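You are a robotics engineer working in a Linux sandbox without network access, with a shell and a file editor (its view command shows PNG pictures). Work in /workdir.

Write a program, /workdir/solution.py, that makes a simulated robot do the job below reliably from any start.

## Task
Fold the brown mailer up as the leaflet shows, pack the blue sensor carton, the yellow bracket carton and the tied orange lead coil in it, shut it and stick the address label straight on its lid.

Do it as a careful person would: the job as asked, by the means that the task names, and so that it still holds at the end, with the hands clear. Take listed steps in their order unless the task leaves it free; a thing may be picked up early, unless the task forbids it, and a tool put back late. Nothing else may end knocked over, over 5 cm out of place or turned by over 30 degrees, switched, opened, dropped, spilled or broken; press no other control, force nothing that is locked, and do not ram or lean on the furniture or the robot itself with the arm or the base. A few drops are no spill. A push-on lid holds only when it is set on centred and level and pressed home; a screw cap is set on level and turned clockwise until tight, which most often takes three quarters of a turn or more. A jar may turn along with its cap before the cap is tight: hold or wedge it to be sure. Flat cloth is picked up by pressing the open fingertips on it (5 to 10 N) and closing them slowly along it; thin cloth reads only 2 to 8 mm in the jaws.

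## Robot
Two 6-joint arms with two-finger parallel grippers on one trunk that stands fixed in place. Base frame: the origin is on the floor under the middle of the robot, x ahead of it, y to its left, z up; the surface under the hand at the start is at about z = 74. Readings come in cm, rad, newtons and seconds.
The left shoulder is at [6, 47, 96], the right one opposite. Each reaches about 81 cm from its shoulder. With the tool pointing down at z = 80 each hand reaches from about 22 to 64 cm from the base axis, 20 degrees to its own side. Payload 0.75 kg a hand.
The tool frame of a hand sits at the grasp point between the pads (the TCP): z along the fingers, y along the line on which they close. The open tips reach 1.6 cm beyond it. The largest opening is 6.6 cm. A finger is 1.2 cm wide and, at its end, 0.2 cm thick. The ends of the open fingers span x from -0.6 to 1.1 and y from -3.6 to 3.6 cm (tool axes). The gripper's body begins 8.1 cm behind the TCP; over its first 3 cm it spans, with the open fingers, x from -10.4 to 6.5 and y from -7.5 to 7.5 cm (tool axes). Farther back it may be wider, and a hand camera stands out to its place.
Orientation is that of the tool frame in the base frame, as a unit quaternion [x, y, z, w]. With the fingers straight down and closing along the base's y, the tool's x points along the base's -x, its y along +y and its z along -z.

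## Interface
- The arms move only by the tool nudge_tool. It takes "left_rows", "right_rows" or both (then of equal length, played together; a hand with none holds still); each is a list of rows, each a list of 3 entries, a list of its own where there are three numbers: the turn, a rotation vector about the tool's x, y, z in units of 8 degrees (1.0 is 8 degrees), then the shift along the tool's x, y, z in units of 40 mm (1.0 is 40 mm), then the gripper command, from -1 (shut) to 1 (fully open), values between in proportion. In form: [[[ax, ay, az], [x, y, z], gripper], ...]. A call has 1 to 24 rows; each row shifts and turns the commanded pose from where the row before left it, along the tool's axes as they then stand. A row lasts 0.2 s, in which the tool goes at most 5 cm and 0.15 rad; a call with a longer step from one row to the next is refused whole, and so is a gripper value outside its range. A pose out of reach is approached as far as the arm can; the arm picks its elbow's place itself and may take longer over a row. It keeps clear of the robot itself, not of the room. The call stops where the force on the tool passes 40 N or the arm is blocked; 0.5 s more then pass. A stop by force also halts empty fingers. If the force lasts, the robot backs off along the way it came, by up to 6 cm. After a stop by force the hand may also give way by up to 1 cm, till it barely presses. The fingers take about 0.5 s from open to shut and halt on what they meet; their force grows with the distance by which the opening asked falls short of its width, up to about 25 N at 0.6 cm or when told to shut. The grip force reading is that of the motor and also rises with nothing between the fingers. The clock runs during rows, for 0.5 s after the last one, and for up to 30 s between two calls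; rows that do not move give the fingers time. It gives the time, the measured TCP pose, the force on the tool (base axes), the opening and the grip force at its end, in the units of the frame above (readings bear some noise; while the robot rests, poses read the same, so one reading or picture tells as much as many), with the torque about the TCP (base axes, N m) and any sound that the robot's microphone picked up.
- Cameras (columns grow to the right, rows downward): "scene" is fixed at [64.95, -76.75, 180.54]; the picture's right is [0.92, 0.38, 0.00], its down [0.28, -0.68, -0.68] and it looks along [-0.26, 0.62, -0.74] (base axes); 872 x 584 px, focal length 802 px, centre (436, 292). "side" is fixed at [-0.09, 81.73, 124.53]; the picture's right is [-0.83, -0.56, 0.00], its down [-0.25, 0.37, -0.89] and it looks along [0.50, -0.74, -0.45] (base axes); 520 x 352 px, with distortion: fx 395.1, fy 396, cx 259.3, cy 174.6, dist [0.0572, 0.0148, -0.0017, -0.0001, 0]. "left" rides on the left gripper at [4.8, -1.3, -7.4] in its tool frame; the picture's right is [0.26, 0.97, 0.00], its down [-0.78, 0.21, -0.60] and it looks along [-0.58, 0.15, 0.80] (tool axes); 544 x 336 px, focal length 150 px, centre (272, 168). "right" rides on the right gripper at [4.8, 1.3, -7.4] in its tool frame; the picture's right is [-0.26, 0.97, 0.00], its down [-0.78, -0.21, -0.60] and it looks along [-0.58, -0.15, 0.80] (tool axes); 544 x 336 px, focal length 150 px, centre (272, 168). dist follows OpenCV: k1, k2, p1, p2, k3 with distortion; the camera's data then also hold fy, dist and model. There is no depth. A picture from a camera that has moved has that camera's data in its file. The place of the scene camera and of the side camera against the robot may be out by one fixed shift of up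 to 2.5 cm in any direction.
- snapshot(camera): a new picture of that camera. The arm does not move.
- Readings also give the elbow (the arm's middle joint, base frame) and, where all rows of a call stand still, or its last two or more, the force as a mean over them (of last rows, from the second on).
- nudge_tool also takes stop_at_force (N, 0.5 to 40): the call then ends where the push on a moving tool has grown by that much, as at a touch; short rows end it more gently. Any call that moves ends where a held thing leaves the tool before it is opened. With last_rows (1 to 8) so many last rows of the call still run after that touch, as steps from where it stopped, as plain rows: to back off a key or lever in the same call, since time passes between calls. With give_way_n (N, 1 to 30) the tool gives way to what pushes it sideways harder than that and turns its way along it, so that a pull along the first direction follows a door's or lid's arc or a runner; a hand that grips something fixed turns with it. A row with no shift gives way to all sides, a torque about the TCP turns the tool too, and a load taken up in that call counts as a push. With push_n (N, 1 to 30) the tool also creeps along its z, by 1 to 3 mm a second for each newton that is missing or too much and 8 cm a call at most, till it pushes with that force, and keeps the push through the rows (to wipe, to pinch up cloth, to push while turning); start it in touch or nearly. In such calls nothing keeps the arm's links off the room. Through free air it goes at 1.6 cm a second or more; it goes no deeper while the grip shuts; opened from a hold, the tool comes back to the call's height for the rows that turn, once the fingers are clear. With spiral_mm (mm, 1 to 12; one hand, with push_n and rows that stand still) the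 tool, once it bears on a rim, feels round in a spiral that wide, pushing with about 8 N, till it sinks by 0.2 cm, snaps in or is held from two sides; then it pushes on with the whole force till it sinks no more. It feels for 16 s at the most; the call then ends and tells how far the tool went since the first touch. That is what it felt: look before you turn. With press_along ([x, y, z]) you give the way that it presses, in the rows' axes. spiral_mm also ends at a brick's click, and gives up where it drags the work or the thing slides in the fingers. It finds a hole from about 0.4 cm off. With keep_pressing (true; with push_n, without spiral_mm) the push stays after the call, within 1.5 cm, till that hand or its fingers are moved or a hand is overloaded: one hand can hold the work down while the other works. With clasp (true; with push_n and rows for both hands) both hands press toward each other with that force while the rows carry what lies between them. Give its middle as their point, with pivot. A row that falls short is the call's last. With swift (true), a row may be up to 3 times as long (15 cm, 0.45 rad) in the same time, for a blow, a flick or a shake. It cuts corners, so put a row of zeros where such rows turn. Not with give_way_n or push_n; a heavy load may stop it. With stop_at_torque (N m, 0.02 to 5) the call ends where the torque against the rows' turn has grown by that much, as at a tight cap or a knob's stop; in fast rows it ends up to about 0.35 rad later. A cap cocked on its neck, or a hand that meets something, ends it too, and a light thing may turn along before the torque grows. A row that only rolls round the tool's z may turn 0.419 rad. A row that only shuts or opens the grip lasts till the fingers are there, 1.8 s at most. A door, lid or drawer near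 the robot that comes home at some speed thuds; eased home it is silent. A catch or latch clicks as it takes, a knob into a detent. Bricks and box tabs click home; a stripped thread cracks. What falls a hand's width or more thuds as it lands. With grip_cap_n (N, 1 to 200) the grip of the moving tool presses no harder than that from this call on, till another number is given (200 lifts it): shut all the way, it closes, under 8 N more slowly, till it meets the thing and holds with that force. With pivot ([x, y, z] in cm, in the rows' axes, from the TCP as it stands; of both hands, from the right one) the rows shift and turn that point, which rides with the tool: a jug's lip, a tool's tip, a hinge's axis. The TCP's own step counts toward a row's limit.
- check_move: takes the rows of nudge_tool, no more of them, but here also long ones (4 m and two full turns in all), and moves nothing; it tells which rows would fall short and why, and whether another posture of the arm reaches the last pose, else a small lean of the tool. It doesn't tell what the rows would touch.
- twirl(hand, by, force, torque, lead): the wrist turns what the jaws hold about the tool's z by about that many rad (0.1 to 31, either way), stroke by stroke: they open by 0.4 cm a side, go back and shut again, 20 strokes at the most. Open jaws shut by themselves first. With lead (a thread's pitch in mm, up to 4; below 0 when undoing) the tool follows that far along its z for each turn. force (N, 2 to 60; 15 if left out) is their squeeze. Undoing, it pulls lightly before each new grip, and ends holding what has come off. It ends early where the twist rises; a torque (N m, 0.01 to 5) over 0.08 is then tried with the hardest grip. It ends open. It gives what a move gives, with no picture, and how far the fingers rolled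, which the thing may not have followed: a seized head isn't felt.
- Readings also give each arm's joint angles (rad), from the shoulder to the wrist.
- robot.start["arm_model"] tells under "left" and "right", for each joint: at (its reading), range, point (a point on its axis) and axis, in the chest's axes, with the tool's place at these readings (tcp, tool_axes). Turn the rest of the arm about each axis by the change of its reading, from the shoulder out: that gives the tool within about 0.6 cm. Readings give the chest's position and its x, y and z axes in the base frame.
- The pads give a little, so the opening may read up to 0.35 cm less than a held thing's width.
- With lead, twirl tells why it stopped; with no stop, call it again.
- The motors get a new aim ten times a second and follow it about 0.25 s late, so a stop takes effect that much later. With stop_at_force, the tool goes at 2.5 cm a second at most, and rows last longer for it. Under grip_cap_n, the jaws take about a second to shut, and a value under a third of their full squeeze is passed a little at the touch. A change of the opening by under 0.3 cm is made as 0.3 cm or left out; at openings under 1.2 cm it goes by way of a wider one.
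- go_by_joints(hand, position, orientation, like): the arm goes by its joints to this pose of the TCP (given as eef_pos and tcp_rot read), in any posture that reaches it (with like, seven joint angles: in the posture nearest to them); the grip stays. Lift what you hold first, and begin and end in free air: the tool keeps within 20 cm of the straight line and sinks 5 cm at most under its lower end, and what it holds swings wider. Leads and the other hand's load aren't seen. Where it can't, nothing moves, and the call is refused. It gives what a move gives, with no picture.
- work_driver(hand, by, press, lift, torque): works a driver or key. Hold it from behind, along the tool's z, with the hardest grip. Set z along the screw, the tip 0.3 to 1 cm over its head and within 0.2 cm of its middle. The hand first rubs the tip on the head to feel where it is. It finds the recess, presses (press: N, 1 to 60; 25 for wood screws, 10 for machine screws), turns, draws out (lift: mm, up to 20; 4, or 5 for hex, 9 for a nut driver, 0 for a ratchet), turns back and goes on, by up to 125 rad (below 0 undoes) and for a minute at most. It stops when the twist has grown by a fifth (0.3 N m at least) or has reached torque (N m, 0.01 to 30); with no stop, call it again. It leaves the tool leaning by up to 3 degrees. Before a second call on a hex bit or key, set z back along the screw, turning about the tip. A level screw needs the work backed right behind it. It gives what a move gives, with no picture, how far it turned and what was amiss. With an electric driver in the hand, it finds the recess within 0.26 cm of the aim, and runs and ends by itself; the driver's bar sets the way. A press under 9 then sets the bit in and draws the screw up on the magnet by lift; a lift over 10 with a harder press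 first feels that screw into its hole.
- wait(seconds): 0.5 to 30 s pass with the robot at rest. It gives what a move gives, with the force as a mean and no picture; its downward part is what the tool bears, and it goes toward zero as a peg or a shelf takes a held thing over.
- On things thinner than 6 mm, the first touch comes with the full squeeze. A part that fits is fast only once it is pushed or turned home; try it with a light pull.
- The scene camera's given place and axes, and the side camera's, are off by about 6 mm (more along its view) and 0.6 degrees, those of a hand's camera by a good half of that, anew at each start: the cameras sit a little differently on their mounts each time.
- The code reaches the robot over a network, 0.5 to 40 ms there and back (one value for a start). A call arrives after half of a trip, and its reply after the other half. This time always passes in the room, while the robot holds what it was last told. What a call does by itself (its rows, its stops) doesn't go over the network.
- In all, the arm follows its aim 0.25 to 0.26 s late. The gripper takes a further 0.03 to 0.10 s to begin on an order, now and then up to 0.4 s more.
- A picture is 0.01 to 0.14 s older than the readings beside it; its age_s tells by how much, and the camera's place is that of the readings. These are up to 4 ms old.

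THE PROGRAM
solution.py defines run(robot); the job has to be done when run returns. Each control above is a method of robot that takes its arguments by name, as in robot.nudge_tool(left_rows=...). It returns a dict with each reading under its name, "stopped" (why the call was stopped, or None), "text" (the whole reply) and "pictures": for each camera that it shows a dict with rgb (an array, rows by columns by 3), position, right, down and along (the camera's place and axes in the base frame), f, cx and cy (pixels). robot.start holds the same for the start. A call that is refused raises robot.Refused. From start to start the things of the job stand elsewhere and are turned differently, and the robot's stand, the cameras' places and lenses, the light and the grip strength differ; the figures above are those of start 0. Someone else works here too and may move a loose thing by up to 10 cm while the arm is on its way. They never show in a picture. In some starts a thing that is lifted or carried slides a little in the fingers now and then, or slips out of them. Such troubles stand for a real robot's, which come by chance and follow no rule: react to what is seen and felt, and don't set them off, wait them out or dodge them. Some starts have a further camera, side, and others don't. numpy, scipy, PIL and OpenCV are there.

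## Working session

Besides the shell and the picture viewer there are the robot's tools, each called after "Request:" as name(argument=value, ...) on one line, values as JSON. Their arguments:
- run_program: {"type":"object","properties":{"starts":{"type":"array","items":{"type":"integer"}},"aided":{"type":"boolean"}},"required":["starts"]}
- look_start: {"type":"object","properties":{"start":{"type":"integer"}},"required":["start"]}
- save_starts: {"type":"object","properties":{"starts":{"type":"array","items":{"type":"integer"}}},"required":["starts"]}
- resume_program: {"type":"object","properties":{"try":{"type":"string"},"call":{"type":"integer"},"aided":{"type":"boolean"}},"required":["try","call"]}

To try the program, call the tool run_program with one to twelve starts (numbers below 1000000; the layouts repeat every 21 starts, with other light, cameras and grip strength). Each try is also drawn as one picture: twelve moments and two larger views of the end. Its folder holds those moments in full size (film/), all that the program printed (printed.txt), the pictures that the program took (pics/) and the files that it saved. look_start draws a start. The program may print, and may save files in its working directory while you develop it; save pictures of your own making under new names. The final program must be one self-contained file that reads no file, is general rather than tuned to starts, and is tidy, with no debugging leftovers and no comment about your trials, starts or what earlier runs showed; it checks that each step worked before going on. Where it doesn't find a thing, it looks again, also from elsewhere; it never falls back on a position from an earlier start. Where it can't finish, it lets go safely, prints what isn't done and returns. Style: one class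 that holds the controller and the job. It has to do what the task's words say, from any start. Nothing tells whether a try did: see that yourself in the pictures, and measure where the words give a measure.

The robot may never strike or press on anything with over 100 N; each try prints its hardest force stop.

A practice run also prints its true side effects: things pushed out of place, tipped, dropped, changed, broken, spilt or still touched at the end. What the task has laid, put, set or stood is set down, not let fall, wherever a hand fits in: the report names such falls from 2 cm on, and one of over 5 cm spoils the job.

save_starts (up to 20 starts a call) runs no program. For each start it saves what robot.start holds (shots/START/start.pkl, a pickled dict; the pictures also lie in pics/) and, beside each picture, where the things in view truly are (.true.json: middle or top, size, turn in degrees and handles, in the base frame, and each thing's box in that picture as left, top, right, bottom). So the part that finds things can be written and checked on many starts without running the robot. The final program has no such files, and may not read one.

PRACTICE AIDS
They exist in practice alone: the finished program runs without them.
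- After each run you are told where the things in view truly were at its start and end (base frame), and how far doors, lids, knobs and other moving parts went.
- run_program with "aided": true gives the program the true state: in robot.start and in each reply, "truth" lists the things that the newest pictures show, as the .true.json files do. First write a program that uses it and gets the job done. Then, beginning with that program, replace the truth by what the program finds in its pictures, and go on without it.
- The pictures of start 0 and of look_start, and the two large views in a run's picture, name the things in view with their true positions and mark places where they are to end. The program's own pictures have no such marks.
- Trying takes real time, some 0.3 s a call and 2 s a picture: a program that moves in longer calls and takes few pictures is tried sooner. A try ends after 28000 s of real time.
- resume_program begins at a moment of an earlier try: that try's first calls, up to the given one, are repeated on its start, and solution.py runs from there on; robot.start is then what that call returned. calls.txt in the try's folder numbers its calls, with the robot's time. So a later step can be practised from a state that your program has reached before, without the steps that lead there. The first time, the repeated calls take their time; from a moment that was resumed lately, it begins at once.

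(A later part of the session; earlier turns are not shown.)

Request:
run_program(starts=[0,7,15,19], aided=true)

```text
start 0: the program ran to its end; ended at 466 s after 251 calls; force stops 0; side effects: pk box front is still touched; picture: runs/070_start0/film.png
truly, at the start (base frame, cm): brown mailer middle [39.3, -3.3, 74.1], turned 66.0 degrees; blue sensor carton middle [28.4, 40.9, 74.9], turned 141.0 degrees; brown mailer inside top [38.9, -3.1, 74.3], turned 66.0 degrees; yellow bracket carton middle [53.1, 37.7, 74.9], turned 143.0 degrees; tied orange lead coil middle [55.0, 24.0, 74.8], turned -75.0 degrees; address label middle [43.2, -31.8, 81.5], turned -99.0 degrees; brown mailer left back ear middle [26.9, -10.3, 74.1], turned to 0.0 degrees (shut 90.0, open 0.0); brown mailer back wall middle [31.5, 0.2, 74.1], turned to -0.0 degrees (shut 90.0, open 0.0); brown mailer left lid wing middle [19.5, -5.8, 74.1], turned to 0.0 degrees (shut 90.0, open 0.0); brown mailer left outer wall middle [34.3, -14.5, 74.1], turned to -0.0 degrees (shut 90.0, open 0.0); brown mailer left wall top middle [33.0, -17.4, 74.1], turned to 0.0 degrees (shut 90.0, open 0.0); brown mailer lid middle [23.8, 3.6, 74.1], turned to -0.0 degrees (shut 90.0, open 0.0); brown mailer left inner wall middle [31.7, -20.3, 74.1], turned to 0.0 degrees (shut 90.0, open 0.0); brown mailer left front ear middle [42.3, -17.2, 74.1], turned to -0.0 degrees (shut 90.0, open 0.0); brown mailer tuck flap middle [16.5, 6.9, 74.1], turned to -0.0 degrees (shut 90.0, open 0.0); brown mailer front wall middle [47.1, -6.7, 74.1], turned to 0.0 degrees (shut 90.0, open 0.0)
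truly, at the end (base frame, cm): brown mailer middle [39.9, 7.7, 74.2], turned -87.0 degrees; blue sensor carton middle [28.4, 40.9, 74.9], turned 141.0 degrees; brown mailer inside top [40.3, 7.7, 74.3], turned -87.0 degrees; yellow bracket carton middle [53.1, 37.7, 74.9], turned 143.0 degrees; tied orange lead coil middle [54.9, 48.2, 74.8], turned 43.0 degrees; address label middle [43.2, -31.8, 81.5], turned -99.0 degrees; brown mailer right front ear middle [37.2, -1.4, 76.9], turned to 89.3 degrees (shut 90.0, open 0.0); brown mailer front wall middle [34.3, 7.4, 77.0], turned to 89.6 degrees (shut 90.0, open 0.0); brown mailer left inner wall middle [39.4, 18.0, 80.5], turned to 68.6 degrees (shut 90.0, open 0.0); brown mailer right outer wall middle [40.5, -4.5, 74.2], turned to 0.0 degrees (shut 90.0, open 0.0); brown mailer right back ear middle [44.0, -1.4, 77.2], turned to 83.1 degrees (shut 90.0, open 0.0); brown mailer left front ear middle [36.3, 16.6, 76.9], turned to 88.0 degrees (shut 90.0, open 0.0); brown mailer left wall top middle [39.3, 20.6, 79.1], turned to 37.7 degrees (shut 90.0, open 0.0); brown mailer left lid wing middle [46.6, 18.4, 85.4], turned to 0.9 degrees (shut 90.0, open 0.0); brown mailer right wall top middle [40.7, -7.7, 74.2], turned to 1.1 degrees (shut 90.0, open 0.0); brown mailer left outer wall middle [39.4, 18.8, 76.4], turned to 51.8 degrees (shut 90.0, open 0.0)
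truly, parts that move: brown mailer left back ear turns from 90 (shut) to 0 (open) degrees: 0 at the start, -76.5 to 144.4 on the way, 89.4 at the end; brown mailer back wall turns from 90 (shut) to 0 (open) degrees: -0 at the start, -0 to 141.2 on the way, 82.4 at the end; brown mailer left lid wing turns from 90 (shut) to 0 (open) degrees: 0 at the start, 0 to 0.9 on the way, 0.9 at the end; brown mailer left outer wall turns from 90 (shut) to 0 (open) degrees: -0 at the start, -0.1 to 90.4 on the way, 51.8 at the end; brown mailer left wall top turns from 90 (shut) to 0 (open) degrees: 0 at the start, -0.5 to 74.6 on the way, 37.7 at the end; brown mailer lid turns from 90 (shut) to 0 (open) degrees: -0 at the start, -0.1 to -0 on the way, -0 at the end; brown mailer left inner wall turns from 90 (shut) to 0 (open) degrees: 0 at the start, 0 to 115.6 on the way, 68.6 at the end; brown mailer left front ear turns from 90 (shut) to 0 (open) degrees: -0 at the start, -40.7 to 152.4 on the way, 88 at the end

start 7: the program ran to its end; ended at 185 s after 117 calls; force stops 0; side effects: pk box is still touched; picture: runs/070_start7/film.png
truly, at the start (base frame, cm): brown mailer middle [37.7, -5.7, 74.1], turned -111.0 degrees; blue sensor carton middle [66.7, 36.6, 74.9], turned 103.0 degrees; brown mailer inside top [38.1, -5.8, 74.3], turned -111.0 degrees; yellow bracket carton middle [36.2, 25.1, 74.9], turned -84.0 degrees; tied orange lead coil middle [58.0, 23.5, 74.8], turned 89.0 degrees; address label middle [51.3, -37.9, 81.5], turned -57.0 degrees; brown mailer front wall middle [29.8, -2.6, 74.1], turned to 0.0 degrees (shut 90.0, open 0.0); brown mailer right outer wall middle [33.2, -17.1, 74.1], turned to -0.0 degrees (shut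 90.0, open 0.0); brown mailer right front ear middle [25.7, -13.3, 74.1], turned to -0.0 degrees (shut 90.0, open 0.0); brown mailer right wall top middle [32.0, -20.1, 74.1], turned to 0.0 degrees (shut 90.0, open 0.0); brown mailer back wall middle [45.7, -8.8, 74.1], turned to -0.0 degrees (shut 90.0, open 0.0); brown mailer right back ear middle [41.3, -19.4, 74.1], turned to 0.0 degrees (shut 90.0, open 0.0); brown mailer right inner wall middle [30.9, -23.1, 74.1], turned to 0.0 degrees (shut 90.0, open 0.0); brown mailer left outer wall middle [42.2, 5.7, 74.1], turned to -0.0 degrees (shut 90.0, open 0.0); brown mailer left front ear middle [34.0, 8.1, 74.1], turned to -0.0 degrees (shut 90.0, open 0.0); brown mailer left back ear middle [49.7, 1.9, 74.1], turned to 0.0 degrees (shut 90.0, open 0.0)
truly, at the end (base frame, cm): brown mailer middle [36.5, 8.1, 74.2], turned -92.0 degrees; blue sensor carton middle [55.2, 47.6, 74.9], turned -108.0 degrees; brown mailer inside top [36.9, 8.1, 74.3], turned -92.0 degrees; yellow bracket carton middle [36.1, 48.1, 74.9], turned 71.0 degrees; tied orange lead coil middle [45.8, 52.4, 74.8], turned -147.0 degrees; address label middle [51.3, -37.9, 81.5], turned -57.0 degrees; brown mailer left back ear middle [45.2, 19.3, 74.2], turned to -0.0 degrees (shut 90.0, open 0.0); brown mailer right outer wall middle [36.1, -4.1, 74.2], turned to 0.2 degrees (shut 90.0, open 0.0); brown mailer left outer wall middle [36.8, 20.4, 74.2], turned to 0.0 degrees (shut 90.0, open 0.0); brown mailer left wall top middle [36.9, 23.6, 74.2], turned to -0.1 degrees (shut 90.0, open 0.0); brown mailer right front ear middle [27.7, -3.1, 74.2], turned to 0.1 degrees (shut 90.0, open 0.0); brown mailer front wall middle [27.9, 8.4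, 74.2], turned to 0.1 degrees (shut 90.0, open 0.0); brown mailer right wall top middle [36.0, -7.4, 74.2], turned to -0.1 degrees (shut 90.0, open 0.0); brown mailer left inner wall middle [37.0, 26.8, 74.2], turned to 0.1 degrees (shut 90.0, open 0.0); brown mailer right back ear middle [44.6, -3.6, 74.2], turned to 0.1 degrees (shut 90.0, open 0.0); brown mailer left lid wing middle [53.8, 17.9, 74.2], turned to 0.1 degrees (shut 90.0, open 0.0)
truly, parts that move: brown mailer front wall turns from 90 (shut) to 0 (open) degrees: 0 at the start, 0 to 0.1 on the way, 0.1 at the end; brown mailer right outer wall turns from 90 (shut) to 0 (open) degrees: -0 at the start, -0 to 0.2 on the way, 0.2 at the end; brown mailer right front ear turns from 90 (shut) to 0 (open) degrees: -0 at the start, -0 to 0.1 on the way, 0.1 at the end; brown mailer right wall top turns from 90 (shut) to 0 (open) degrees: 0 at the start, -0.1 to 0 on the way, -0.1 at the end; brown mailer back wall turns from 90 (shut) to 0 (open) degrees: -0 at the start, -0 to -0 on the way, 0 at the end; brown mailer right back ear turns from 90 (shut) to 0 (open) degrees: 0 at the start, 0 to 0.1 on the way, 0.1 at the end; brown mailer right inner wall turns from 90 (shut) to 0 (open) degrees: 0 at the start, 0 to 0.1 on the way, 0.1 at the end; brown mailer left outer wall turns from 90 (shut) to 0 (open) degrees: -0 at the start, -0.1 to -0 on the way, 0 at the end

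start 15: the program ran to its end; ended at 437 s after 227 calls; force stops 1, the hardest at 45 N; side effects: pk box front is still touched; picture: runs/070_start15/film.png
truly, at the start (base frame, cm): brown mailer middle [31.0, 4.3, 74.1], turned -69.0 degrees; blue sensor carton middle [32.7, 34.2, 74.9], turned -121.0 degrees; brown mailer inside top [31.4, 4.5, 74.3], turned -69.0 degrees; yellow bracket carton middle [51.8, 28.0, 74.9], turned 145.0 degrees; tied orange lead coil middle [43.7, 48.5, 74.8], turned 16.0 degrees; address label middle [33.6, -33.0, 81.5], turned -97.0 degrees; brown mailer left lid wing middle [43.1, 20.2, 74.1], turned to 0.0 degrees (shut 90.0, open 0.0); brown mailer left inner wall middle [24.2, 21.7, 74.1], turned to 0.0 degrees (shut 90.0, open 0.0); brown mailer left back ear middle [34.7, 18.1, 74.1], turned to 0.0 degrees (shut 90.0, open 0.0); brown mailer right front ear middle [27.3, -9.4, 74.1], turned to -0.0 degrees (shut 90.0, open 0.0); brown mailer right outer wall middle [35.4, -7.1, 74.1], turned to -0.0 degrees (shut 90.0, open 0.0); brown mailer left wall top middle [25.4, 18.8, 74.1], turned to 0.0 degrees (shut 90.0, open 0.0); brown mailer front wall middle [23.0, 1.2, 74.1], turned to 0.0 degrees (shut 90.0, open 0.0); brown mailer right wall top middle [36.6, -10.1, 74.1], turned to 0.0 degrees (shut 90.0, open 0.0); brown mailer right inner wall middle [37.8, -13.0, 74.1], turned to 0.0 degrees (shut 90.0, open 0.0); brown mailer left outer wall middle [26.5, 15.8, 74.1], turned to -0.0 degrees (shut 90.0, open 0.0)
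truly, at the end (base frame, cm): brown mailer middle [40.3, 6.5, 74.1], turned -91.0 degrees; blue sensor carton middle [33.5, 48.9, 74.9], turned 71.0 degrees; brown mailer inside top [40.7, 6.5, 74.3], turned -91.0 degrees; yellow bracket carton middle [54.4, 48.4, 74.9], turned -112.0 degrees; tied orange lead coil middle [43.8, 48.7, 74.8], turned 18.0 degrees; address label middle [33.6, -33.0, 81.5], turned -97.0 degrees; brown mailer right front ear middle [37.0, -2.6, 76.9], turned to 86.0 degrees (shut 90.0, open 0.0); brown mailer front wall middle [34.7, 6.6, 77.0], turned to 90.5 degrees (shut 90.0, open 0.0); brown mailer left inner wall middle [40.6, 17.3, 81.1], turned to 63.8 degrees (shut 90.0, open 0.0); brown mailer right outer wall middle [40.0, -5.7, 74.1], turned to 0.0 degrees (shut 90.0, open 0.0); brown mailer left front ear middle [37.4, 15.7, 76.9], turned to 87.1 degrees (shut 90.0, open 0.0); brown mailer right back ear middle [44.6, -2.8, 77.7], turned to 85.4 degrees (shut 90.0, open 0.0); brown mailer left wall top middle [40.7, 19.5, 79.0], turned to 27.7 degrees (shut 90.0, open 0.0); brown mailer right wall top middle [40.0, -9.0, 74.2], turned to 1.1 degrees (shut 90.0, open 0.0); brown mailer left outer wall middle [40.6, 17.7, 76.4], turned to 51.2 degrees (shut 90.0, open 0.0); brown mailer left back ear middle [45.0, 15.6, 77.7], turned to 84.2 degrees (shut 90.0, open 0.0)
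truly, parts that move: brown mailer left lid wing turns from 90 (shut) to 0 (open) degrees: 0 at the start, -1.2 to 0 on the way, -1.2 at the end; brown mailer left inner wall turns from 90 (shut) to 0 (open) degrees: 0 at the start, 0 to 109 on the way, 63.8 at the end; brown mailer left back ear turns from 90 (shut) to 0 (open) degrees: 0 at the start, -76.9 to 146.4 on the way, 84.2 at the end; brown mailer right front ear turns from 90 (shut) to 0 (open) degrees: -0 at the start, -31.1 to 148.9 on the way, 86 at the end; brown mailer right outer wall turns from 90 (shut) to 0 (open) degrees: -0 at the start, -6.6 to 1.1 on the way, 0 at the end; brown mailer left wall top turns from 90 (shut) to 0 (open) degrees: 0 at the start, -0.5 to 40.1 on the way, 27.7 at the end; brown mailer front wall turns from 90 (shut) to 0 (open) degrees: 0 at the start, 0 to 90.5 on the way, 90.5 at the end; brown mailer right wall top turns from 90 (shut) to 0 (open) degrees: 0 at the start, -0.2 to 2.4 on the way, 1.1 at the end

start 19: the program ran to its end; ended at 510 s after 282 calls; force stops 0; side effects: pk box front is still touched; picture: runs/070_start19/film.png
truly, at the start (base frame, cm): brown mailer middle [42.2, -5.2, 74.1], turned 49.0 degrees; blue sensor carton middle [68.8, 41.1, 74.9], turned 21.0 degrees; brown mailer inside top [41.9, -4.9, 74.3], turned 49.0 degrees; yellow bracket carton middle [67.5, 26.2, 74.9], turned -79.0 degrees; tied orange lead coil middle [46.2, 22.8, 74.8], turned -129.0 degrees; address label middle [42.8, -34.0, 81.5], turned -102.0 degrees; brown mailer left outer wall middle [34.2, -14.4, 74.1], turned to -0.0 degrees (shut 90.0, open 0.0); brown mailer left back ear middle [28.3, -8.3, 74.1], turned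 to 0.0 degrees (shut 90.0, open 0.0); brown mailer left wall top middle [32.1, -16.9, 74.1], turned to 0.0 degrees (shut 90.0, open 0.0); brown mailer left inner wall middle [30.0, -19.3, 74.1], turned to 0.0 degrees (shut 90.0, open 0.0); brown mailer back wall middle [35.8, 0.4, 74.1], turned to -0.0 degrees (shut 90.0, open 0.0); brown mailer left front ear middle [41.1, -19.4, 74.1], turned to -0.0 degrees (shut 90.0, open 0.0); brown mailer left lid wing middle [22.6, -1.8, 74.1], turned to 0.0 degrees (shut 90.0, open 0.0); brown mailer front wall middle [48.7, -10.8, 74.1], turned to 0.0 degrees (shut 90.0, open 0.0); brown mailer lid middle [29.4, 5.9, 74.1], turned to -0.0 degrees (shut 90.0, open 0.0); brown mailer right back ear middle [43.4, 9.0, 74.1], turned to 0.0 degrees (shut 90.0, open 0.0)
truly, at the end (base frame, cm): brown mailer middle [39.9, 6.5, 74.1], turned -89.0 degrees; blue sensor carton middle [51.7, 47.9, 74.9], turned 69.0 degrees; brown mailer inside top [40.3, 6.5, 74.3], turned -89.0 degrees; yellow bracket carton middle [40.8, 47.7, 74.9], turned 70.0 degrees; tied orange lead coil middle [46.0, 57.1, 74.8], turned 2.0 degrees; address label middle [42.8, -34.0, 81.5], turned -102.0 degrees; brown mailer right front ear middle [36.9, -2.7, 76.9], turned to 85.4 degrees (shut 90.0, open 0.0); brown mailer front wall middle [34.3, 6.5, 77.0], turned to 90.2 degrees (shut 90.0, open 0.0); brown mailer left wall top middle [39.8, 15.5, 80.1], turned to 71.9 degrees (shut 90.0, open 0.0); brown mailer right back ear middle [43.5, -2.6, 77.2], turned to 86.4 degrees (shut 90.0, open 0.0); brown mailer right outer wall middle [40.0, -5.7, 74.1], turned to -0.0 degrees (shut 90.0, open 0.0); brown mailer left lid wing middle [46.8, 16.9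, 85.5], turned to 0.0 degrees (shut 90.0, open 0.0); brown mailer left inner wall middle [39.8, 15.2, 77.3], turned to 107.0 degrees (shut 90.0, open 0.0); brown mailer left front ear middle [36.7, 15.5, 76.9], turned to 89.5 degrees (shut 90.0, open 0.0); brown mailer left outer wall middle [39.8, 15.9, 77.1], turned to 89.8 degrees (shut 90.0, open 0.0); brown mailer left back ear middle [43.3, 15.6, 77.2], turned to 89.5 degrees (shut 90.0, open 0.0)
truly, parts that move: brown mailer left outer wall turns from 90 (shut) to 0 (open) degrees: -0 at the start, -0 to 90.4 on the way, 89.8 at the end; brown mailer left back ear turns from 90 (shut) to 0 (open) degrees: 0 at the start, -76.7 to 145.3 on the way, 89.5 at the end; brown mailer left wall top turns from 90 (shut) to 0 (open) degrees: 0 at the start, -0.4 to 86.9 on the way, 71.9 at the end; brown mailer left inner wall turns from 90 (shut) to 0 (open) degrees: 0 at the start, 0 to 111.8 on the way, 107 at the end; brown mailer back wall turns from 90 (shut) to 0 (open) degrees: -0 at the start, -0.1 to 143.2 on the way, 83.5 at the end; brown mailer left front ear turns from 90 (shut) to 0 (open) degrees: -0 at the start, -42.1 to 154 on the way, 89.5 at the end; brown mailer left lid wing turns from 90 (shut) to 0 (open) degrees: 0 at the start, 0 to 0.2 on the way, 0 at the end; brown mailer front wall turns from 90 (shut) to 0 (open) degrees: 0 at the start, 0 to 90.2 on the way, 90.2 at the end
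```

```bash
cd /workdir; cut -c1-175 runs/070_start0/log.txt | grep -v -E "glide|lever|land" | head -150
```

```text
## 0 find the blank and the goods
blank [ 0.75 39.5  -2.5 ] 64.0
 look pic2 l ok 146 0.25 [38.2 -2.9 62.4] err [-1.1  0.4 -3.6] 
 look pic2 r ok 145 0.25 [39.5 -3.2 64.9] err [ 0.2  0.1 -1.1] 
 look pic4 l ok 211 0.25 [39.3 -3.2 65.3] err [ 0.   0.1 -0.7] 
 look pic4 r ok 200 0.25 [39.3 -3.3 65.5] err [ 0.  -0.  -0.5] 
 look pic6 l ok 174 0.25 [39.1 -3.5 66.2] err [-0.2 -0.2  0.2] 
 look pic6 r ok 172 0.25 [39.1 -3.4 66.1] err [-0.2 -0.1  0.1] 
 look pic8 l ok 225 0.25 [39.1 -3.3 66. ] err [-0.2 -0.   0. ] 
 look pic8 r ok 228 0.25 [39.1 -3.3 66. ] err [-0.2 -0.   0. ] 
 look pic10 l ok 149 0.25 [39.1 -3.3 66.2] err [-0.2 -0.   0.2] 
 look pic10 r ok 144 0.25 [39.  -3.4 66. ] err [-0.3 -0.1  0. ] 
 look pic12 l ok 212 0.25 [39.  -3.4 66. ] err [-0.3 -0.1 -0. ] 
 look pic12 r ok 212 0.25 [39.  -3.3 66. ] err [-0.3 -0.  -0. ] 
bench 18.0 61.5
  goods 22 pic 13 yellow [53.1 37.3] [0.28] err [ 0.  -0.4] -1 z 74.9 tilt 0 loc [43.2  3.8]
  goods 22 pic 13 orange [55.  23.6] [0.28] err [ 0.  -0.4] -15 z 74.8 tilt 0 loc [31.5 -3.5]
  goods 25 pic 14 blue s [28.2 40.4] [0.09] err [-0.2 -0.5] 1 z 74.9 tilt 0 loc [36.1 27.7]
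  goods 25 pic 14 yellow [53.1 37.3] [0.09] err [ 0.  -0.4] -1 z 74.9 tilt 0 loc [43.2  3.8]
  goods 25 pic 14 orange [55.  23.6] [0.09] err [ 0.  -0.4] -15 z 74.8 tilt 0 loc [31.5 -3.5]
== ck s1 25 t=29
## 1 move the goods aside
  goods 29 pic 15 orange [54.7 23.5] [0.05] err [-0.3 -0.5] -15 z 74.8 tilt 0 loc [31.5 -3.5]
  32 t=46 gripped l tip [32.7 -4.1  0.4] err [-0.1  0.1 -0.1] F [-0.  3.  0.] gap 1.33 25.1
  35 t=58 lower l tip [52.9  8.4  4.1] err [-0.4  0.1 -0.4] F [ 0. -1. -2.] gap 1.29 24.9
  36 t=58 lower l tip [53.   8.3  2.9] err [-0.3  0.1 -0.1] F [-0.  0.  1.] gap 1.29 25.0
  37 t=60 lower l tip [53.   8.4  0.6] err [-0.3  0.1 -0.2] F [ 0. -0.  1.] gap 1.29 24.6
  38 t=60 set down l tip [53.1  8.4  0.5] err [-0.4  0.2 -0. ] F [-3.  5.  4.] gap 1.29 24.4
 #39 pic16  TRUE [39.3, -3.3] 66.0  
  goods 39 pic 16 orange [54.7 23.5] [0.05] err [ -0.2 -24.7] 48 z 74.9 tilt 2 loc [53.6  6.5]
  goods 42 pic 17 orange [55.  47.7] [0.07] err [ 0.1 -0.5] 47 z 74.8 tilt 0 loc [53.6  6.5]
== ck s2 42 t=64
## 2 lay the blank square
 look pic19 l ok 225 0.25 [39.  -3.4 66. ] err [-0.3 -0.1 -0. ] 
 look pic19 r ok 207 0.25 [39.  -3.4 65.9] err [-0.3 -0.1 -0.1] 
  55 t=85 dragged l tip [26.6  5.1  0.3] err [0.5 0.1 0.2] F [-0.  8. 12.] gap 0.0 19.4
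  55 t=85 dragged r tip [-6.6 13.7 -0.1] err [-0.2  0.5 -0.1] F [-3. -2.  3.] gap 0.0 19.6
 look pic21 l ok 210 0.25 [36.5  3.9 13.9] err [-0.3 -0.3 -0.1] 
 look pic21 r ok 215 0.25 [36.3  3.8 13.2] err [-0.5 -0.4 -0.8] 
  68 t=103 dragged l tip [16.4 19.7  0.2] err [0.1 0.4 0.1] F [-7.  6. 13.] gap 0.0 19.5
  68 t=103 dragged r tip [-10.4  -1.9  -0. ] err [-0.5  0.  -0. ] F [-0. -3.  4.] gap 0.0 18.5
 look pic23 l ok 207 0.25 [ 32.2   6.  -36.9] err [-0.4 -0.2  0.1] 
 look pic23 r ok 206 0.25 [ 32.3   6.  -36.7] err [-0.3 -0.2  0.3] 
  81 t=120 dragged l tip [-3.1 16.3  0.2] err [-0.   0.4  0. ] F [-6. -2. 10.] gap 0.0 19.3
  81 t=120 dragged r tip [  6.1 -14.8  -0. ] err [-0.1 -0.1 -0. ] F [2. 5. 5.] gap 0.0 19.7
 look pic25 l ok 223 0.25 [ 31.6   8.9 -83.8] err [-0.3 -0.1  0.2] 
 look pic25 r ok 215 0.25 [ 31.6   8.9 -83.8] err [-0.3 -0.1  0.2] 
  94 t=135 dragged l tip [-18.5   4.2   0.2] err [-0.1  0.2  0. ] F [-2. -7. 10.] gap 0.0 18.5
  94 t=135 dragged r tip [18.1 -5.  -0. ] err [ 0.2 -0.  -0. ] F [-0.  4.  6.] gap 0.0 19.5
 look pic27 l ok 222 0.25 [ 31.3   9.2 -89.6] err [-0.3 -0.1  0.4] 
 look pic27 r ok 219 0.25 [ 31.3   9.1 -89.6] err [-0.3 -0.2  0.4] 
== ck s3 98 t=138
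## 3 raise the back wall
 look pic28 l ok 180 0.25 [ 31.4   9.1 -89.7] err [-0.2 -0.2  0.3] 
  112 t=159 seated l tip [-14.    7.9  -0. ] err [ 0.1  0.  -0. ] F [-14.  -1.  10.] gap 3.71 4.5
  116 t=170 pinch l tip [-9.4  8.1  3. ] err [0.5 0.2 0.2] F [ 6.  5. -0.] gap 0.2 24.8
 #117 pic29 pinched TRUE [31.6, 9.2] -90.0  bearL=77
  127 t=191 cranked l tip [-6.9 13.9  3.7] err [-0.1  0.4  0.2] F [ 4.  5. -1.] gap 0.27 24.9
 #128 pic30 cranked TRUE [39.9, 6.7] -90.0  back=141 bearL=-75 bearR=-9 outerR=-2
 #130 pic31 dwelt TRUE [39.8, 6.8] -90.0 tilt 1 back=141 bearL=-76 bearR=-11 outerR=-3
 look pic33 l ok 165 0.25 [ 40.    6.7 -91.6] err [-0.3 -0.1  0.4] back=82 bearL=-38(-33)
 look pic33 r ok 195 0.25 [ 39.9   6.6 -91.7] err [-0.4 -0.2  0.3] back=82 bearL=-38(-33)
 #137 pic34  TRUE [40.3, 6.8] -92.0  bearL=-33
== ck s4 137 t=231
## 4 raise the front wall
 look pic35 l ok 158 0.25 [ 39.9   6.7 -91.7] err [-0.4 -0.2  0.3] back=82(82) bearL=-37
  152 t=253 seated l tip [-14.   -7.8  -0.1] err [0.1 0.  0. ] F [-13.  -2.   9.] gap 3.63 3.9
  157 t=265 pinch l tip [-8.9 -7.5  2.8] err [0.3 0.4 0. ] F [ 8.  5. -1.] gap 0.2 25.3
 #158 pic36 pinched TRUE [40.2, 6.8] -91.0  back=82 fearL=86
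  167 t=282 cranked l tip [-10.7  -3.2   2.4] err [-0.4  0.1 -0.2] F [-3. -4.  4.] gap 0.55 24.8
 #168 pic37 cranked TRUE [42.8, 6.5] -92.0 tilt 1 front=148 fearL=-39 fearR=-24 outerR=-2
 #170 pic38 dwelt TRUE [42.8, 6.5] -92.0 tilt 1 front=148 fearL=-41 fearR=-28 outerR=-5 innerR=2
 look pic40 l ok 299 0.50 [ 41.7   6.4 -89.9] err [-0.4 -0.2  0.1] front=89 back=82 bearL=-38 fearR=-13(-14)
 look pic40 r ok 246 0.25 [ 41.7   6.4 -89.8] err [-0.4 -0.2  0.2] front=89 back=82 bearL=-38 fearR=-14(-14)
 #177 pic41  TRUE [42.1, 6.6] -90.0  fearR=-14
== ck s5 177 t=321
## 5 fold the left ears in
  186 t=344 ear l tip [-5.6  3.6  2. ] err [-0.2  0.1 -0.3] F [-2. -2.  2.] gap 0.0 18.8
 #187 pic42 ear TRUE [42.2, 6.6] -90.0  back=76 bearL=144 fearR=-14
 #189 pic43 after TRUE [42.2, 6.6] -90.0  bearL=83 fearR=-14
  193 t=360 ear l tip [-5.7 -2.9  1.8] err [-0.2  0.4 -0.3] F [-0.  1.  1.] gap 0.0 18.0
 #194 pic44 ear TRUE [42.2, 6.6] -90.0  front=80 fearL=152 bearL=83 fearR=-14
 #196 pic45 after TRUE [42.2, 6.6] -90.0  fearL=88 bearL=83 fearR=-14
 look pic47 l ok 271 0.50 [ 41.9   6.3 -90. ] err [-0.3 -0.3  0. ] front=80 back=76 fearL=87(88) bearL=84(83) fearR=-13(-14)
 look pic47 r ok 205 0.25 [ 41.9   6.4 -90. ] err [-0.3 -0.2 -0. ] front=80 back=76 fearL=86(88) bearL=82(83) fearR=-14(-14)
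== ck s6 200 t=367
## 6 fold the right ears in
  208 t=389 ear r tip [5.5 3.5 2.2] err [ 0.1 -0.3 -0.4] F [ 2. -4.  2.] gap 0.0 19.9
 #209 pic48 ear TRUE [42.3, 6.5] -90.0  back=74 fearL=88 bearL=83 bearR=145
 #211 pic49 after TRUE [42.3, 6.5] -90.0  fearL=88 bearL=83 bearR=83
  215 t=405 ear r tip [ 5.7 -3.5  2.2] err [ 0.2  0.1 -0.2] F [ 3. -1.  1.] gap 0.0 19.8
 #216 pic50 ear TRUE [42.3, 6.5] -90.0  front=78 fearL=88 bearL=83 fearR=155 bearR=83
 #218 pic51 after TRUE [42.3, 6.5] -90.0  fearL=88 bearL=83 fearR=90 bearR=83
 look pic53 l ok 241 0.50 [ 41.9   6.2 -90.3] err [-0.3 -0.3 -0.3] front=78 back=74 fearL=88(88) bearL=82(83) fearR=81(90) bearR=77(83)
 look pic53 r ok 244 0.50 [ 42.    6.3 -90.2] err [-0.2 -0.2 -0.2] front=78 back=74 fearL=88(88) bearL=82(83) fearR=82(90) bearR=78(83)
== ck s7 222 t=412
## 7 lock the left wall
  225 t=420 front pinch r tip [ 5.  -6.4  3.1] err [ 0.  -0.1 -0. ] F [ 0.  0. 10.] gap 0.2 25.3
 look pic54 l ok 200 0.50 [ 41.4   6.2 -90.6] err [-0.2 -0.2 -0.6] front=89(89) back=83(83) fearL=90 bearL=82 fearR=82(90) bearR=78(83)
 #233 pic55 under TRUE [41.6, 6.3] -90.0 tilt 8 front=83 fearL=88 bearL=83 fearR=89 bearR=83 outerR=2 ridgeR=2
 #237 pic56 rolled TRUE [41.7, 6.1] -91.0  front=89 back=81 fearL=89 bearL=89 outerL=89 ridgeL=70 innerL=91 fearR=89 bearR=83
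  238 t=445 squeezed l tip [-8.7 -0.4  1.6] err [ 0.  -0.1 -0.2] F [-3. -3. -0.] gap 0.9 13.3
 #239 pic57  TRUE [41.6, 6.2] -90.0 tilt 1 front=90 back=82 fearL=90 bearL=90 outerL=90 ridgeL=69 innerL=111 fearR=89 bearR=83
  240 t=448 drawn l tip [-9.7 -0.3  1.1] err [-0.6  0.1  0.3] F [16. -3.  9.] gap 1.68 7.7
 #241 pic58  TRUE [41.5, 6.8] -90.0  front=88 back=82 fearL=90 bearL=90 outerL=90 ridgeL=68 innerL=112 fearR=89 bearR=83
  243 t=454 drawn l tip [-10.7  -0.8   1.2] err [-0.9 -0.1  0.4] F [22. -6. 12.] gap 1.83 8.9
 #244 pic59  TRUE [40.8, 7.8] -89.0  front=87 back=82 fearL=90 bearL=90 outerL=90 ridgeL=68 innerL=112 fearR=89 bearR=83
!!! stopped in row 5 (left hand): the arm was blocked; the commanded pose is now the measured one []
  247 t=460 drawn l tip [-10.9  -1.9   2.4] err [ 0.5 -0.3 -0. ] F [ 2. -0. -2.] gap 1.6 1.8
 #248 pic60  TRUE [39.9, 8.3] -87.0 tilt 3 front=88 back=82 fearL=90 bearL=90 outerL=90 ridgeL=65 innerL=115 fearR=89 bearR=83 outerR=3
EXC File "solution.py", line 1586, in experiment File "solution.py", line 1505, in <lambda> File "solution.py", line 1434, in lock_side raise RuntimeError(f'the {NAME[hand]} w
end t=466 calls 251
```

```bash
cd /workdir; for s in 15 19; do echo == $s; sed -n '/## 7/,$p' runs/070_start$s/log.txt | cut -c1-150; done; echo == 7; sed -n '/ck s3/,$p' runs/070_start7/log.txt | cut -c1-250; grep -h -E "^bench|BAD|!!!" runs/070*/log.txt
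```

```text
== 15
## 7 lock the left wall
  203 t=395 front pinch r tip [ 5.3 -6.7  2.8] err [ 0.2 -0.2 -0.2] F [-5.  4. 12.] gap 0.19 30.2
 look pic51 l ok 203 0.25 [ 40.9   6.3 -92.3] err [ 0.3 -0.2 -0.3] front=88(90) back=66(64) fearL=91 bearL=84 fearR=79(86) bearR=81(86)
 #211 pic52 under TRUE [40.3, 6.4] -91.0 tilt 8 front=86 fearL=85 bearL=84 fearR=86 bearR=86 ridgeR=2
 #215 pic53 rolled TRUE [40.7, 6.1] -92.0  front=90 back=64 fearL=90 bearL=92 outerL=90 ridgeL=26 innerL=103 fearR=86 bearR=86
  216 t=421 squeezed l tip [-6.7  0.5  4. ] err [1.9 0.8 2.2] F [ 2. -2. 19.] gap 3.7 25.0
 #217 pic54  TRUE [40.7, 6.1] -92.0  front=90 back=64 fearL=90 bearL=89 outerL=90 ridgeL=22 innerL=109 fearR=86 bearR=86
  219 t=425 squeezed l tip [-7.  -0.2  3.9] err [1.6 0.1 1.2] F [ 6. -0.  1.] gap 3.91 27.2
 #220 pic55  TRUE [40.2, 6.6] -91.0  front=90 back=65 fearL=90 bearL=89 outerL=90 ridgeL=22 innerL=109 fearR=86 bearR=86
  222 t=430 squeezed l tip [-7.3 -0.4  4.2] err [ 1.4 -0.1  0.6] F [ 7.  1. -1.] gap 3.77 24.1
 #223 pic56  TRUE [40.1, 6.8] -90.0  front=90 back=65 fearL=90 bearL=89 outerL=89 ridgeL=22 innerL=108 fearR=86 bearR=86
!!! stopped in row 6 (left hand): the force on the tool passed its limit at 45 N (the readings are from after the stop); the commanded pose is now the
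EXC File "solution.py", line 1586, in experiment File "solution.py", line 1505, in <lambda> File "solution.py", line 1434, in lock_side raise RuntimeE
end t=437 calls 227
== 19
## 7 lock the left wall
  255 t=466 front pinch r tip [ 5.4 -6.1  3. ] err [ 0.3 -0.  -0.3] F [-2.  3. 10.] gap 0.19 32.7
 look pic59 l ok 224 0.50 [ 41.3   6.1 -90.8] err [0.1 0.3 0.2] front=89(90) back=87(84) fearL=92 bearL=86 fearR=74(86) bearR=74(86)
 #263 pic60 under TRUE [41.5, 5.6] -90.0 tilt 7 front=86 back=83 fearL=89 fearR=86 bearR=86 ridgeR=2
 #267 pic61 rolled TRUE [41.7, 5.3] -92.0  front=90 back=84 fearL=90 bearL=90 outerL=90 ridgeL=87 innerL=74 fearR=86 bearR=86
  268 t=491 squeezed l tip [-8.3 -0.3  1.7] err [ 0.4 -0.  -0.1] F [-2. -1.  1.] gap 0.84 32.6
 #269 pic62  TRUE [41.6, 5.5] -91.0  front=89 back=84 fearL=90 bearL=90 outerL=90 ridgeL=68 innerL=112 fearR=86 bearR=86
  270 t=494 drawn l tip [-9.3  0.   1. ] err [-0.6  0.4  0.3] F [12. -6.  7.] gap 1.61 5.7
 #271 pic63  TRUE [41.4, 6.1] -91.0  front=88 back=84 fearL=90 bearL=90 outerL=90 ridgeL=75 innerL=105 fearR=86 bearR=86
!!! stopped in row 7 (left hand): the arm was blocked; the commanded pose is now the measured one []
  274 t=499 drawn l tip [-9.6 -0.5  1.7] err [ 0.3 -0.4 -0. ] F [ 4. -1. -2.] gap 1.52 1.3
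 #275 pic64  TRUE [40.6, 6.6] -90.0  front=89 fearL=90 bearL=90 outerL=90 ridgeL=74 innerL=106 fearR=86 bearR=86
!!! stopped in row 5 (left hand): the arm was blocked; the commanded pose is now the measured one []
  278 t=504 drawn l tip [-9.9 -1.1  3.1] err [ 0.5 -0.3 -0. ] F [ 2. -0. -0.] gap 1.5 2.0
 #279 pic65  TRUE [39.7, 6.9] -89.0  front=89 fearL=90 bearL=90 outerL=90 ridgeL=71 innerL=109 fearR=85 bearR=86
EXC File "solution.py", line 1586, in experiment File "solution.py", line 1505, in <lambda> File "solution.py", line 1434, in lock_side raise RuntimeE
end t=510 calls 282
== 7
== ck s3 100 t=160
## 3 raise the back wall
  105 t=171 land r tip [ 5.7 -1.3  0. ] err [0.  0.2 0.5] F [ 8. -5. 12.] gap 6.6 1.2
 look pic29 l ok 185 0.25 [ 36.6   8.5 -91.7] err [0.1 0.4 0.3] 
  110 t=176 land l tip [-16.4   8.2  -0.1] err [-0.   0.3  0.3] F [-3. -8.  8.] gap 3.47 0.1
  111 t=177 glide l tip [-16.3   8.1  -0.1] err [-0.4  0.2 -0.3] F [ 1.  4. -4.] gap 3.47 0.1
  112 t=178 glide l tip [-15.7   7.5   0.2] err [-0.4 -0.1 -0.3] F [ 0.  4. -2.] gap 3.47 0.1
  113 t=179 glide l tip [-15.1   8.2   0.4] err [-0.4  0.1  0. ] F [-2. -4.  2.] gap 3.47 0.0
  114 t=180 glide l tip [-13.8   8.2   0.2] err [-0.3  0.5  0.1] F [-4. -5.  4.] gap 3.47 0.1
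  115 t=181 seated l tip [-10.6   6.7   0.2] err [ 3.1 -1.5  0.1] F [-1. -3.  1.] gap 3.47 0.0
   lever 0 r 5.0 [-10.63   6.75   0.22] [-1. -3.  1.]
   lever 47 r 3.3 [-7.92  5.47  2.64] [-1. -1. -2.]
unreachable -1 {'p': [np.float64(-6.424106241549037), 7.9, 2.8], 'R': array([[-0.12, -0.98,  0.17],
       [-0.82,  0.  , -0.57],
       [ 0.56, -0.21, -0.8 ]]), 'finger': 1} 1.0 [-0.55  1.07  0.83 -0.44  1.6  -0.39]
EXC File "solution.py", line 1586, in experiment File "solution.py", line 1503, in <lambda> File "solution.py", line 1384, in raise_wall File "solution.py", line 712, in pinch_ear File "solution.py", line 339, in move File "solution.py", line 266, in
end t=185 calls 117
bench 18.0 61.5
!!! stopped in row 5 (left hand): the arm was blocked; the commanded pose is now the measured one []
bench 19.5 62.0
!!! stopped in row 6 (left hand): the force on the tool passed its limit at 45 N (the readings are from after the stop); the commanded pose is now the measured one []
bench 27.0 71.0
!!! stopped in row 7 (left hand): the arm was blocked; the commanded pose is now the measured one []
!!! stopped in row 5 (left hand): the arm was blocked; the commanded pose is now the measured one []
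bench 22.5 67.0
```

```bash
cd /workdir; grep -l -E "drawn" runs/*/log.txt | tail -12; for r in 05[0-6]; do grep -h -E "squeezed|drawn|SOUND|rolled" -A1 runs/${r}_*/log.txt | grep -v "^--" | cut -c1-150 | tail -40; done
```

```text
runs/055_start20/log.txt
runs/070_start0/log.txt
runs/070_start19/log.txt
 #163 pic36 rolled TRUE [41.3, 6.0] -92.0  front=88 back=84 fearL=89 bearL=89 outerL=89 ridgeL=90 innerL=73 fearR=85 bearR=88
  164 t=328 squeezed l tip [-8.4 -0.7  1.7] err [ 0.4 -0.4 -0.1] F [ 3.  0. -4.] gap 0.91 11.1
 #165 pic37  TRUE [41.1, 6.3] -91.0  front=88 back=84 fearL=90 bearL=90 outerL=90 ridgeL=69 innerL=111 fearR=85 bearR=88
   SOUND 168 ['click, click']
  168 t=334 top l tip [-8.8 -0.7  6.3] err [-0.5 -0.   0.1] F [-2.  1. 19.] gap 0.39 0.0
 #192 pic44 rolled TRUE [40.3, 12.0] -89.0  front=90 fearL=90 outerL=90 ridgeL=80 innerL=99 fearR=89 bearR=89 outerR=89 ridgeR=98 innerR=59
  193 t=373 squeezed r tip [ 8.6 -0.3  1.6] err [-0.2  0.  -0.2] F [ 7. -4.  2.] gap 0.86 27.6
 #194 pic45  TRUE [40.2, 11.9] -89.0  front=90 fearL=90 outerL=90 ridgeL=80 innerL=99 fearR=90 bearR=90 outerR=90 ridgeR=70 innerR=110
 #192 pic44 rolled TRUE [39.5, 11.3] -89.0  front=90 back=78 fearL=64 bearL=85 fearR=85 bearR=87
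  193 t=374 squeezed r tip [7.9 1.1 3.7] err [-0.8  1.4  1.9] F [ 7. -4.  0.] gap 0.21 2.6
 #194 pic45  TRUE [39.5, 11.3] -89.0  front=90 back=78 fearL=64 bearL=85 fearR=86 bearR=98
 #163 pic36 rolled TRUE [41.3, 6.2] -92.0  front=89 back=84 fearL=89 bearL=89 outerL=89 ridgeL=91 innerL=72 fearR=85 bearR=88
  164 t=329 squeezed l tip [-8.5 -0.6  1.7] err [ 0.2 -0.3 -0.1] F [-0. -2.  3.] gap 0.88 22.2
 #165 pic37  TRUE [41.1, 6.5] -91.0  front=89 back=84 fearL=90 bearL=90 outerL=90 ridgeL=68 innerL=112 fearR=85 bearR=88
  166 t=331 drawn l tip [-8.5 -0.6  1.6] err [0.  0.  0.7] F [ 3. -6. 23.] gap 0.88 22.5
 #167 pic38  TRUE [41.1, 6.5] -91.0  front=89 back=84 fearL=90 bearL=90 outerL=90 ridgeL=70 innerL=110 fearR=85 bearR=88
 #181 pic40 rolled TRUE [41.5, 6.1] -93.0  front=89 fearL=96 bearL=122 outerL=91 ridgeL=28 innerL=91 wingL=-3 fearR=85 bearR=88
  182 t=361 squeezed l tip [-8.3 -0.9  1.5] err [ 0.3 -0.6 -0.3] F [ 1. -3.  2.] gap 0.86 33.5
 #183 pic41  TRUE [41.0, 6.4] -91.0  front=88 fearL=90 bearL=90 outerL=90 ridgeL=64 innerL=116 fearR=85 bearR=87
  184 t=364 drawn l tip [-8.3 -0.9  1.4] err [-0.   0.   0.5] F [ 5. -3. 20.] gap 0.88 13.9
 #185 pic42  TRUE [41.0, 6.4] -91.0  front=88 fearL=90 bearL=90 outerL=90 ridgeL=68 innerL=112 fearR=85 bearR=87
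 #199 pic44 rolled TRUE [41.3, 6.0] -92.0  front=88 fearL=102 bearL=119 outerL=91 ridgeL=21 innerL=100 fearR=85 bearR=87
  200 t=392 squeezed l tip [-8.4 -1.   1.6] err [ 0.3 -0.7 -0.2] F [-3. -5.  8.] gap 0.83 32.6
 #201 pic45  TRUE [41.1, 6.4] -91.0  front=89 fearL=90 bearL=90 outerL=90 ridgeL=64 innerL=116 fearR=85 bearR=87
  202 t=395 drawn l tip [-8.4 -0.9  1.5] err [-0.   0.   0.6] F [ 1. -3. 20.] gap 0.86 14.4
 #203 pic46  TRUE [41.1, 6.4] -91.0  front=89 fearL=90 bearL=90 outerL=90 ridgeL=69 innerL=111 fearR=85 bearR=87
163 rolled tip [-6.19 -0.26  1.4 ] F [-1. -2.  4.] gap 3.82 1 [41.4, 6.0, 74.1] -93.0 0 ORI [88.9, 90.2, 73.1]
  164 t=328 squeezed l tip [-8.4 -0.6  1.7] err [ 0.3 -0.3 -0.1] F [-0. -2.  1.] gap 0.88 16.4
 #165 pic37  TRUE [41.1, 6.3] -92.0  front=88 back=84 fearL=90 bearL=90 outerL=90 ridgeL=68 innerL=112 fearR=85 bearR=88
166 squeezed tip [-7.98 -0.63  1.62] F [-0. -2.  1.] gap 0.88 16 [41.1, 6.3, 74.2] -92.0 0 ORI [90.3, 68.0, 112.0]
== ck sqleft 166 t=328
   SOUND 169 ['click, click']
170 down tip [-8.47 -0.58  1.25] F [19. -3. 11.] gap 1.64 9 [41.0, 6.8, 74.1] -92.0 0 ORI [89.7, 80.3, 100.1]
194 rolled tip [ 5.9  -0.05  1.25] F [ 5. -2.  3.] gap 3.85 1 [39.9, 12.1, 74.1] -89.0 0 ORI [90.1, 99.0, 59.0]
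  195 t=370 squeezed r tip [ 8.5 -0.3  1.7] err [-0.2 -0.  -0.1] F [ 8. -6.  3.] gap 0.88 15.9
 #196 pic48  TRUE [39.7, 11.8] -90.0  front=90 fearL=90 outerL=90 ridgeL=79 innerL=100 fearR=90 bearR=90 outerR=90 ridgeR=70 innerR=110
197 squeezed tip [ 8.06 -0.32  1.64] F [ 8. -6.  3.] gap 0.88 16 [39.7, 11.8, 74.1] -90.0 0 ORI [90.4, 70.5, 109.6]
== ck sqright 197 t=370
   SOUND 200 ['click, click']
201 down tip [ 8.7  -0.11  1.  ] F [-6. -7.  9.] gap 1.53 5 [39.7, 11.3, 74.1] -89.0 0 ORI [89.7, 80.4, 100.0]
```

```bash
cd /workdir; for d in $(grep -l -E " top " runs/0[3-5]*/log.txt); do echo $d; grep -h -E "squeezed| top |SOUND" -A1 $d | grep -v "^--" | sed -E 's/(f|b)ear[LR]=[0-9-]+ ?//g' | cut -c1-130 | tail -14; done; sed -n '/ck s3/,/ck s7/p' runs/070_start15/log.txt | grep -E "TRUE|cranked|pinch l" | cut -c1-130
```

```text
runs/050_start20/log.txt
227 top tip [-9.  -0.4  6.2] F [-1. -1.  6.] gap 0.0 23 [40.9, 6.5, 74.2] -91.0 0 ORI [48, 53, 66] ears [86, 86] walls [90, -99]
chest axes: [[1.0, 0.0, 0.0], [0.0, 1.0, 0.0], [0.0, 0.0, 1.0]]
runs/051_start20/log.txt
218 squeezed tip [-7.9 -0.5  1.7] F [ 8.  2. -0.] gap 0.9 22 [41.1, 6.3, 74.1] -92.0 0 ORI [90, 69, 111] ears [90, 90] walls [89, 
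220 hard tip [-7.9 -0.6  1.7] F [ 6.  3. -0.] gap 0.9 22 [41.1, 6.3, 74.1] -92.0 0 ORI [90, 67, 113] ears [90, 90] walls [89, 84]
230 top tip [-9.  -0.5  6. ] F [-1. -1.  4.] gap 0.0 26 [41.0, 6.5, 74.1] -92.0 0 ORI [90, 78, 102] ears [90, 90] walls [89, -99]
232 6 tip [-9.  -0.5  5.9] F [3. 2. 4.] gap 0.0 25 [41.0, 6.5, 74.1] -92.0 0 ORI [90, 78, 102] ears [90, 90] walls [89, -99]
runs/052_start20/log.txt
   SOUND 229 ['click, click']
230 top tip [-8.4 -0.4  6.3] F [-2. -3. 10.] gap 0.0 25 [41.0, 6.4, 74.1] -92.0 0 ORI [90, 80, 99] ears [90, 90] walls [89, -99]
232 10 tip [-8.4 -0.4  6.3] F [-2. -4. 14.] gap 0.0 25 [41.0, 6.4, 74.1] -92.0 0 ORI [90, 80, 99] ears [90, 90] walls [89, -99]
237 top tip [-8.6 -0.5  6.3] F [-5. -8. 14.] gap 0.0 26 [41.1, 6.3, 74.1] -92.0 0 ORI [90, 82, 97] ears [90, 90] walls [89, -99]
239 10 tip [-8.5 -0.4  6.3] F [-3. -5. 18.] gap 0.0 25 [41.1, 6.3, 74.1] -92.0 0 ORI [90, 82, 97] ears [90, 90] walls [90, -99]
runs/053_start20/log.txt
  164 t=328 squeezed l tip [-8.4 -0.7  1.7] err [ 0.4 -0.4 -0.1] F [ 3.  0. -4.] gap 0.91 11.1
 #165 pic37  TRUE [41.1, 6.3] -91.0  front=88 back=84 outerL=90 ridgeL=69 innerL=111 
   SOUND 168 ['click, click']
  168 t=334 top l tip [-8.8 -0.7  6.3] err [-0.5 -0.   0.1] F [-2.  1. 19.] gap 0.39 0.0
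 look pic39 l BAD 335 0.75 [ 41.1   6.3 -92.3] err [-0.   0.  -1.3] front=89 back=88 (90) outerL=90(90) ridgeL=82(80) innerL=97(99
  193 t=373 squeezed r tip [ 8.6 -0.3  1.6] err [-0.2  0.  -0.2] F [ 7. -4.  2.] gap 0.86 27.6
 #194 pic45  TRUE [40.2, 11.9] -89.0  front=90 outerL=90 ridgeL=80 innerL=99 outerR=90 ridgeR=70 innerR=110
  197 t=379 top r tip [8.5 0.  6.1] err [ 0.   0.3 -0.1] F [-8.  4. 16.] gap 0.44 0.0
  199 t=383 top r tip [ 8.3 -0.1  6.1] err [ 0.2  0.1 -0.1] F [-5.  1. 18.] gap 0.47 0.5
  201 t=387 top r tip [9.  0.1 6.2] err [0.2 0.3 0. ] F [-1.  1. 16.] gap 0.49 1.1
  203 t=390 top r tip [ 8.6 -2.6  6.1] err [ 0.2  0.1 -0.1] F [-5.  2. 16.] gap 0.44 0.0
  205 t=394 top r tip [8.7 1.5 6.1] err [ 0.3  0.3 -0.1] F [-7.  3. 16.] gap 0.44 0.1
 look pic47 l ok 383 0.50 [ 40.1  11.7 -89.9] err [ 0.  -0.   0.1] front=90 back=89 (90) outerL=90(90) ridgeL=82(80) innerL=97(99)
runs/055_start20/log.txt
  174 t=344 top l tip [-10.1   0.6   5. ] err [-1.5 -0.3 -1.2] F [-1.  1. 12.] gap 0.42 0.1
!!! stopped in row 5 (left hand): the force on the tool passed its limit at 40 N (the readings are from after the stop); the comma
  182 t=361 squeezed l tip [-8.3 -0.9  1.5] err [ 0.3 -0.6 -0.3] F [ 1. -3.  2.] gap 0.86 33.5
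 #183 pic41  TRUE [41.0, 6.4] -91.0  front=88 outerL=90 ridgeL=64 innerL=116 
  188 t=369 top l tip [-8.  -1.2  6.3] err [ 0.2 -0.3  0.1] F [ 3.  2. 21.] gap 0.55 0.9
  190 t=373 top l tip [-8.  -2.7  6.3] err [-0.1 -0.3  0.1] F [ 2.  3. 20.] gap 0.55 0.4
  192 t=377 top l tip [-8.5 -0.   6.2] err [-0.1 -0.6  0. ] F [ 2. -0. 24.] gap 0.52 0.0
!!! stopped in row 5 (left hand): the force on the tool passed its limit at 42 N (the readings are from after the stop); the comma
  200 t=392 squeezed l tip [-8.4 -1.   1.6] err [ 0.3 -0.7 -0.2] F [-3. -5.  8.] gap 0.83 32.6
 #201 pic45  TRUE [41.1, 6.4] -91.0  front=89 outerL=90 ridgeL=64 innerL=116 
  206 t=400 top l tip [-7.9 -1.4  6.2] err [ 0.4 -0.4  0. ] F [ 2.  3. 20.] gap 0.6 1.0
  208 t=404 top l tip [-7.8 -2.7  6.3] err [ 0.1 -0.3  0.1] F [ 3.  2. 22.] gap 0.6 1.5
  210 t=408 top l tip [-8.5 -0.3  6.2] err [ 0.  -0.8  0. ] F [-2. -4. 24.] gap 0.6 0.1
 look pic48 l ok 282 0.50 [ 41.    7.3 -91.7] err [-0.1  0.8 -0.7] front=89 back=85 (86) (85) outerL=90(51) ridgeL=82(31) innerL=9
  95 t=146 pinch l tip [-9.3  8.   2.9] err [0.4 0.  0.1] F [ 6.  6. -0.] gap 0.19 29.9
 #96 pic26 pinched TRUE [32.1, 9.0] -86.0  bearL=77
  105 t=166 cranked l tip [-6.8 13.1  3.6] err [-0.2  0.2  0.1] F [ 4.  3. -0.] gap 0.26 29.6
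 #106 pic27 cranked TRUE [39.3, 6.9] -87.0 tilt 1 back=142 bearL=-76 bearR=-10 outerR=-3
 #108 pic28 dwelt TRUE [39.1, 7.0] -86.0 tilt 1 back=141 bearL=-77 bearR=-12 outerR=-3 innerR=2
 #115 pic31  TRUE [39.9, 7.0] -89.0 tilt 1 bearL=-34 outerR=-3
  135 t=240 pinch l tip [-8.4 -7.7  2.8] err [ 0.4  0.2 -0. ] F [11.  4. -2.] gap 0.19 30.0
 #136 pic33 pinched TRUE [39.7, 7.2] -88.0  back=81 fearL=85
  145 t=258 cranked l tip [-10.3  -3.1   2.3] err [-0.  -0.1  0.1] F [-4. -5.  8.] gap 0.55 30.1
 #146 pic34 cranked TRUE [41.4, 6.7] -91.0 tilt 1 fearL=-39 bearL=-33 fearR=-24 outerR=-5 ridgeR=2 innerR=2
 #148 pic35 dwelt TRUE [41.5, 6.7] -91.0 tilt 2 fearL=-40 bearL=-33 outerL=2 fearR=-31 outerR=-7 ridgeR=2 innerR=3
 #155 pic38  TRUE [41.4, 6.8] -91.0 tilt 1 fearR=-15
 #165 pic39 ear TRUE [41.4, 7.1] -90.0  back=75 bearL=146 fearR=-15 outerR=-2
 #167 pic40 after TRUE [41.4, 7.1] -90.0  bearL=84 fearR=-15 outerR=-2
 #172 pic41 ear TRUE [41.4, 7.1] -90.0  front=81 fearL=148 bearL=84 fearR=-15 outerR=-2
 #174 pic42 after TRUE [41.4, 7.1] -90.0  fearL=85 bearL=84 fearR=-15 outerR=-2
 #187 pic45 ear TRUE [41.4, 7.0] -90.0 tilt 1 back=73 fearL=85 bearL=84 bearR=149 outerR=-3
 #189 pic46 after TRUE [41.4, 7.0] -90.0 tilt 1 fearL=85 bearL=84 bearR=86 outerR=-3
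 #194 pic47 ear TRUE [41.4, 7.0] -90.0 tilt 1 front=80 fearL=85 bearL=84 fearR=149 bearR=86 outerR=-4
 #196 pic48 after TRUE [41.4, 7.0] -90.0 tilt 1 fearL=85 bearL=84 fearR=86 bearR=86 outerR=-4
```

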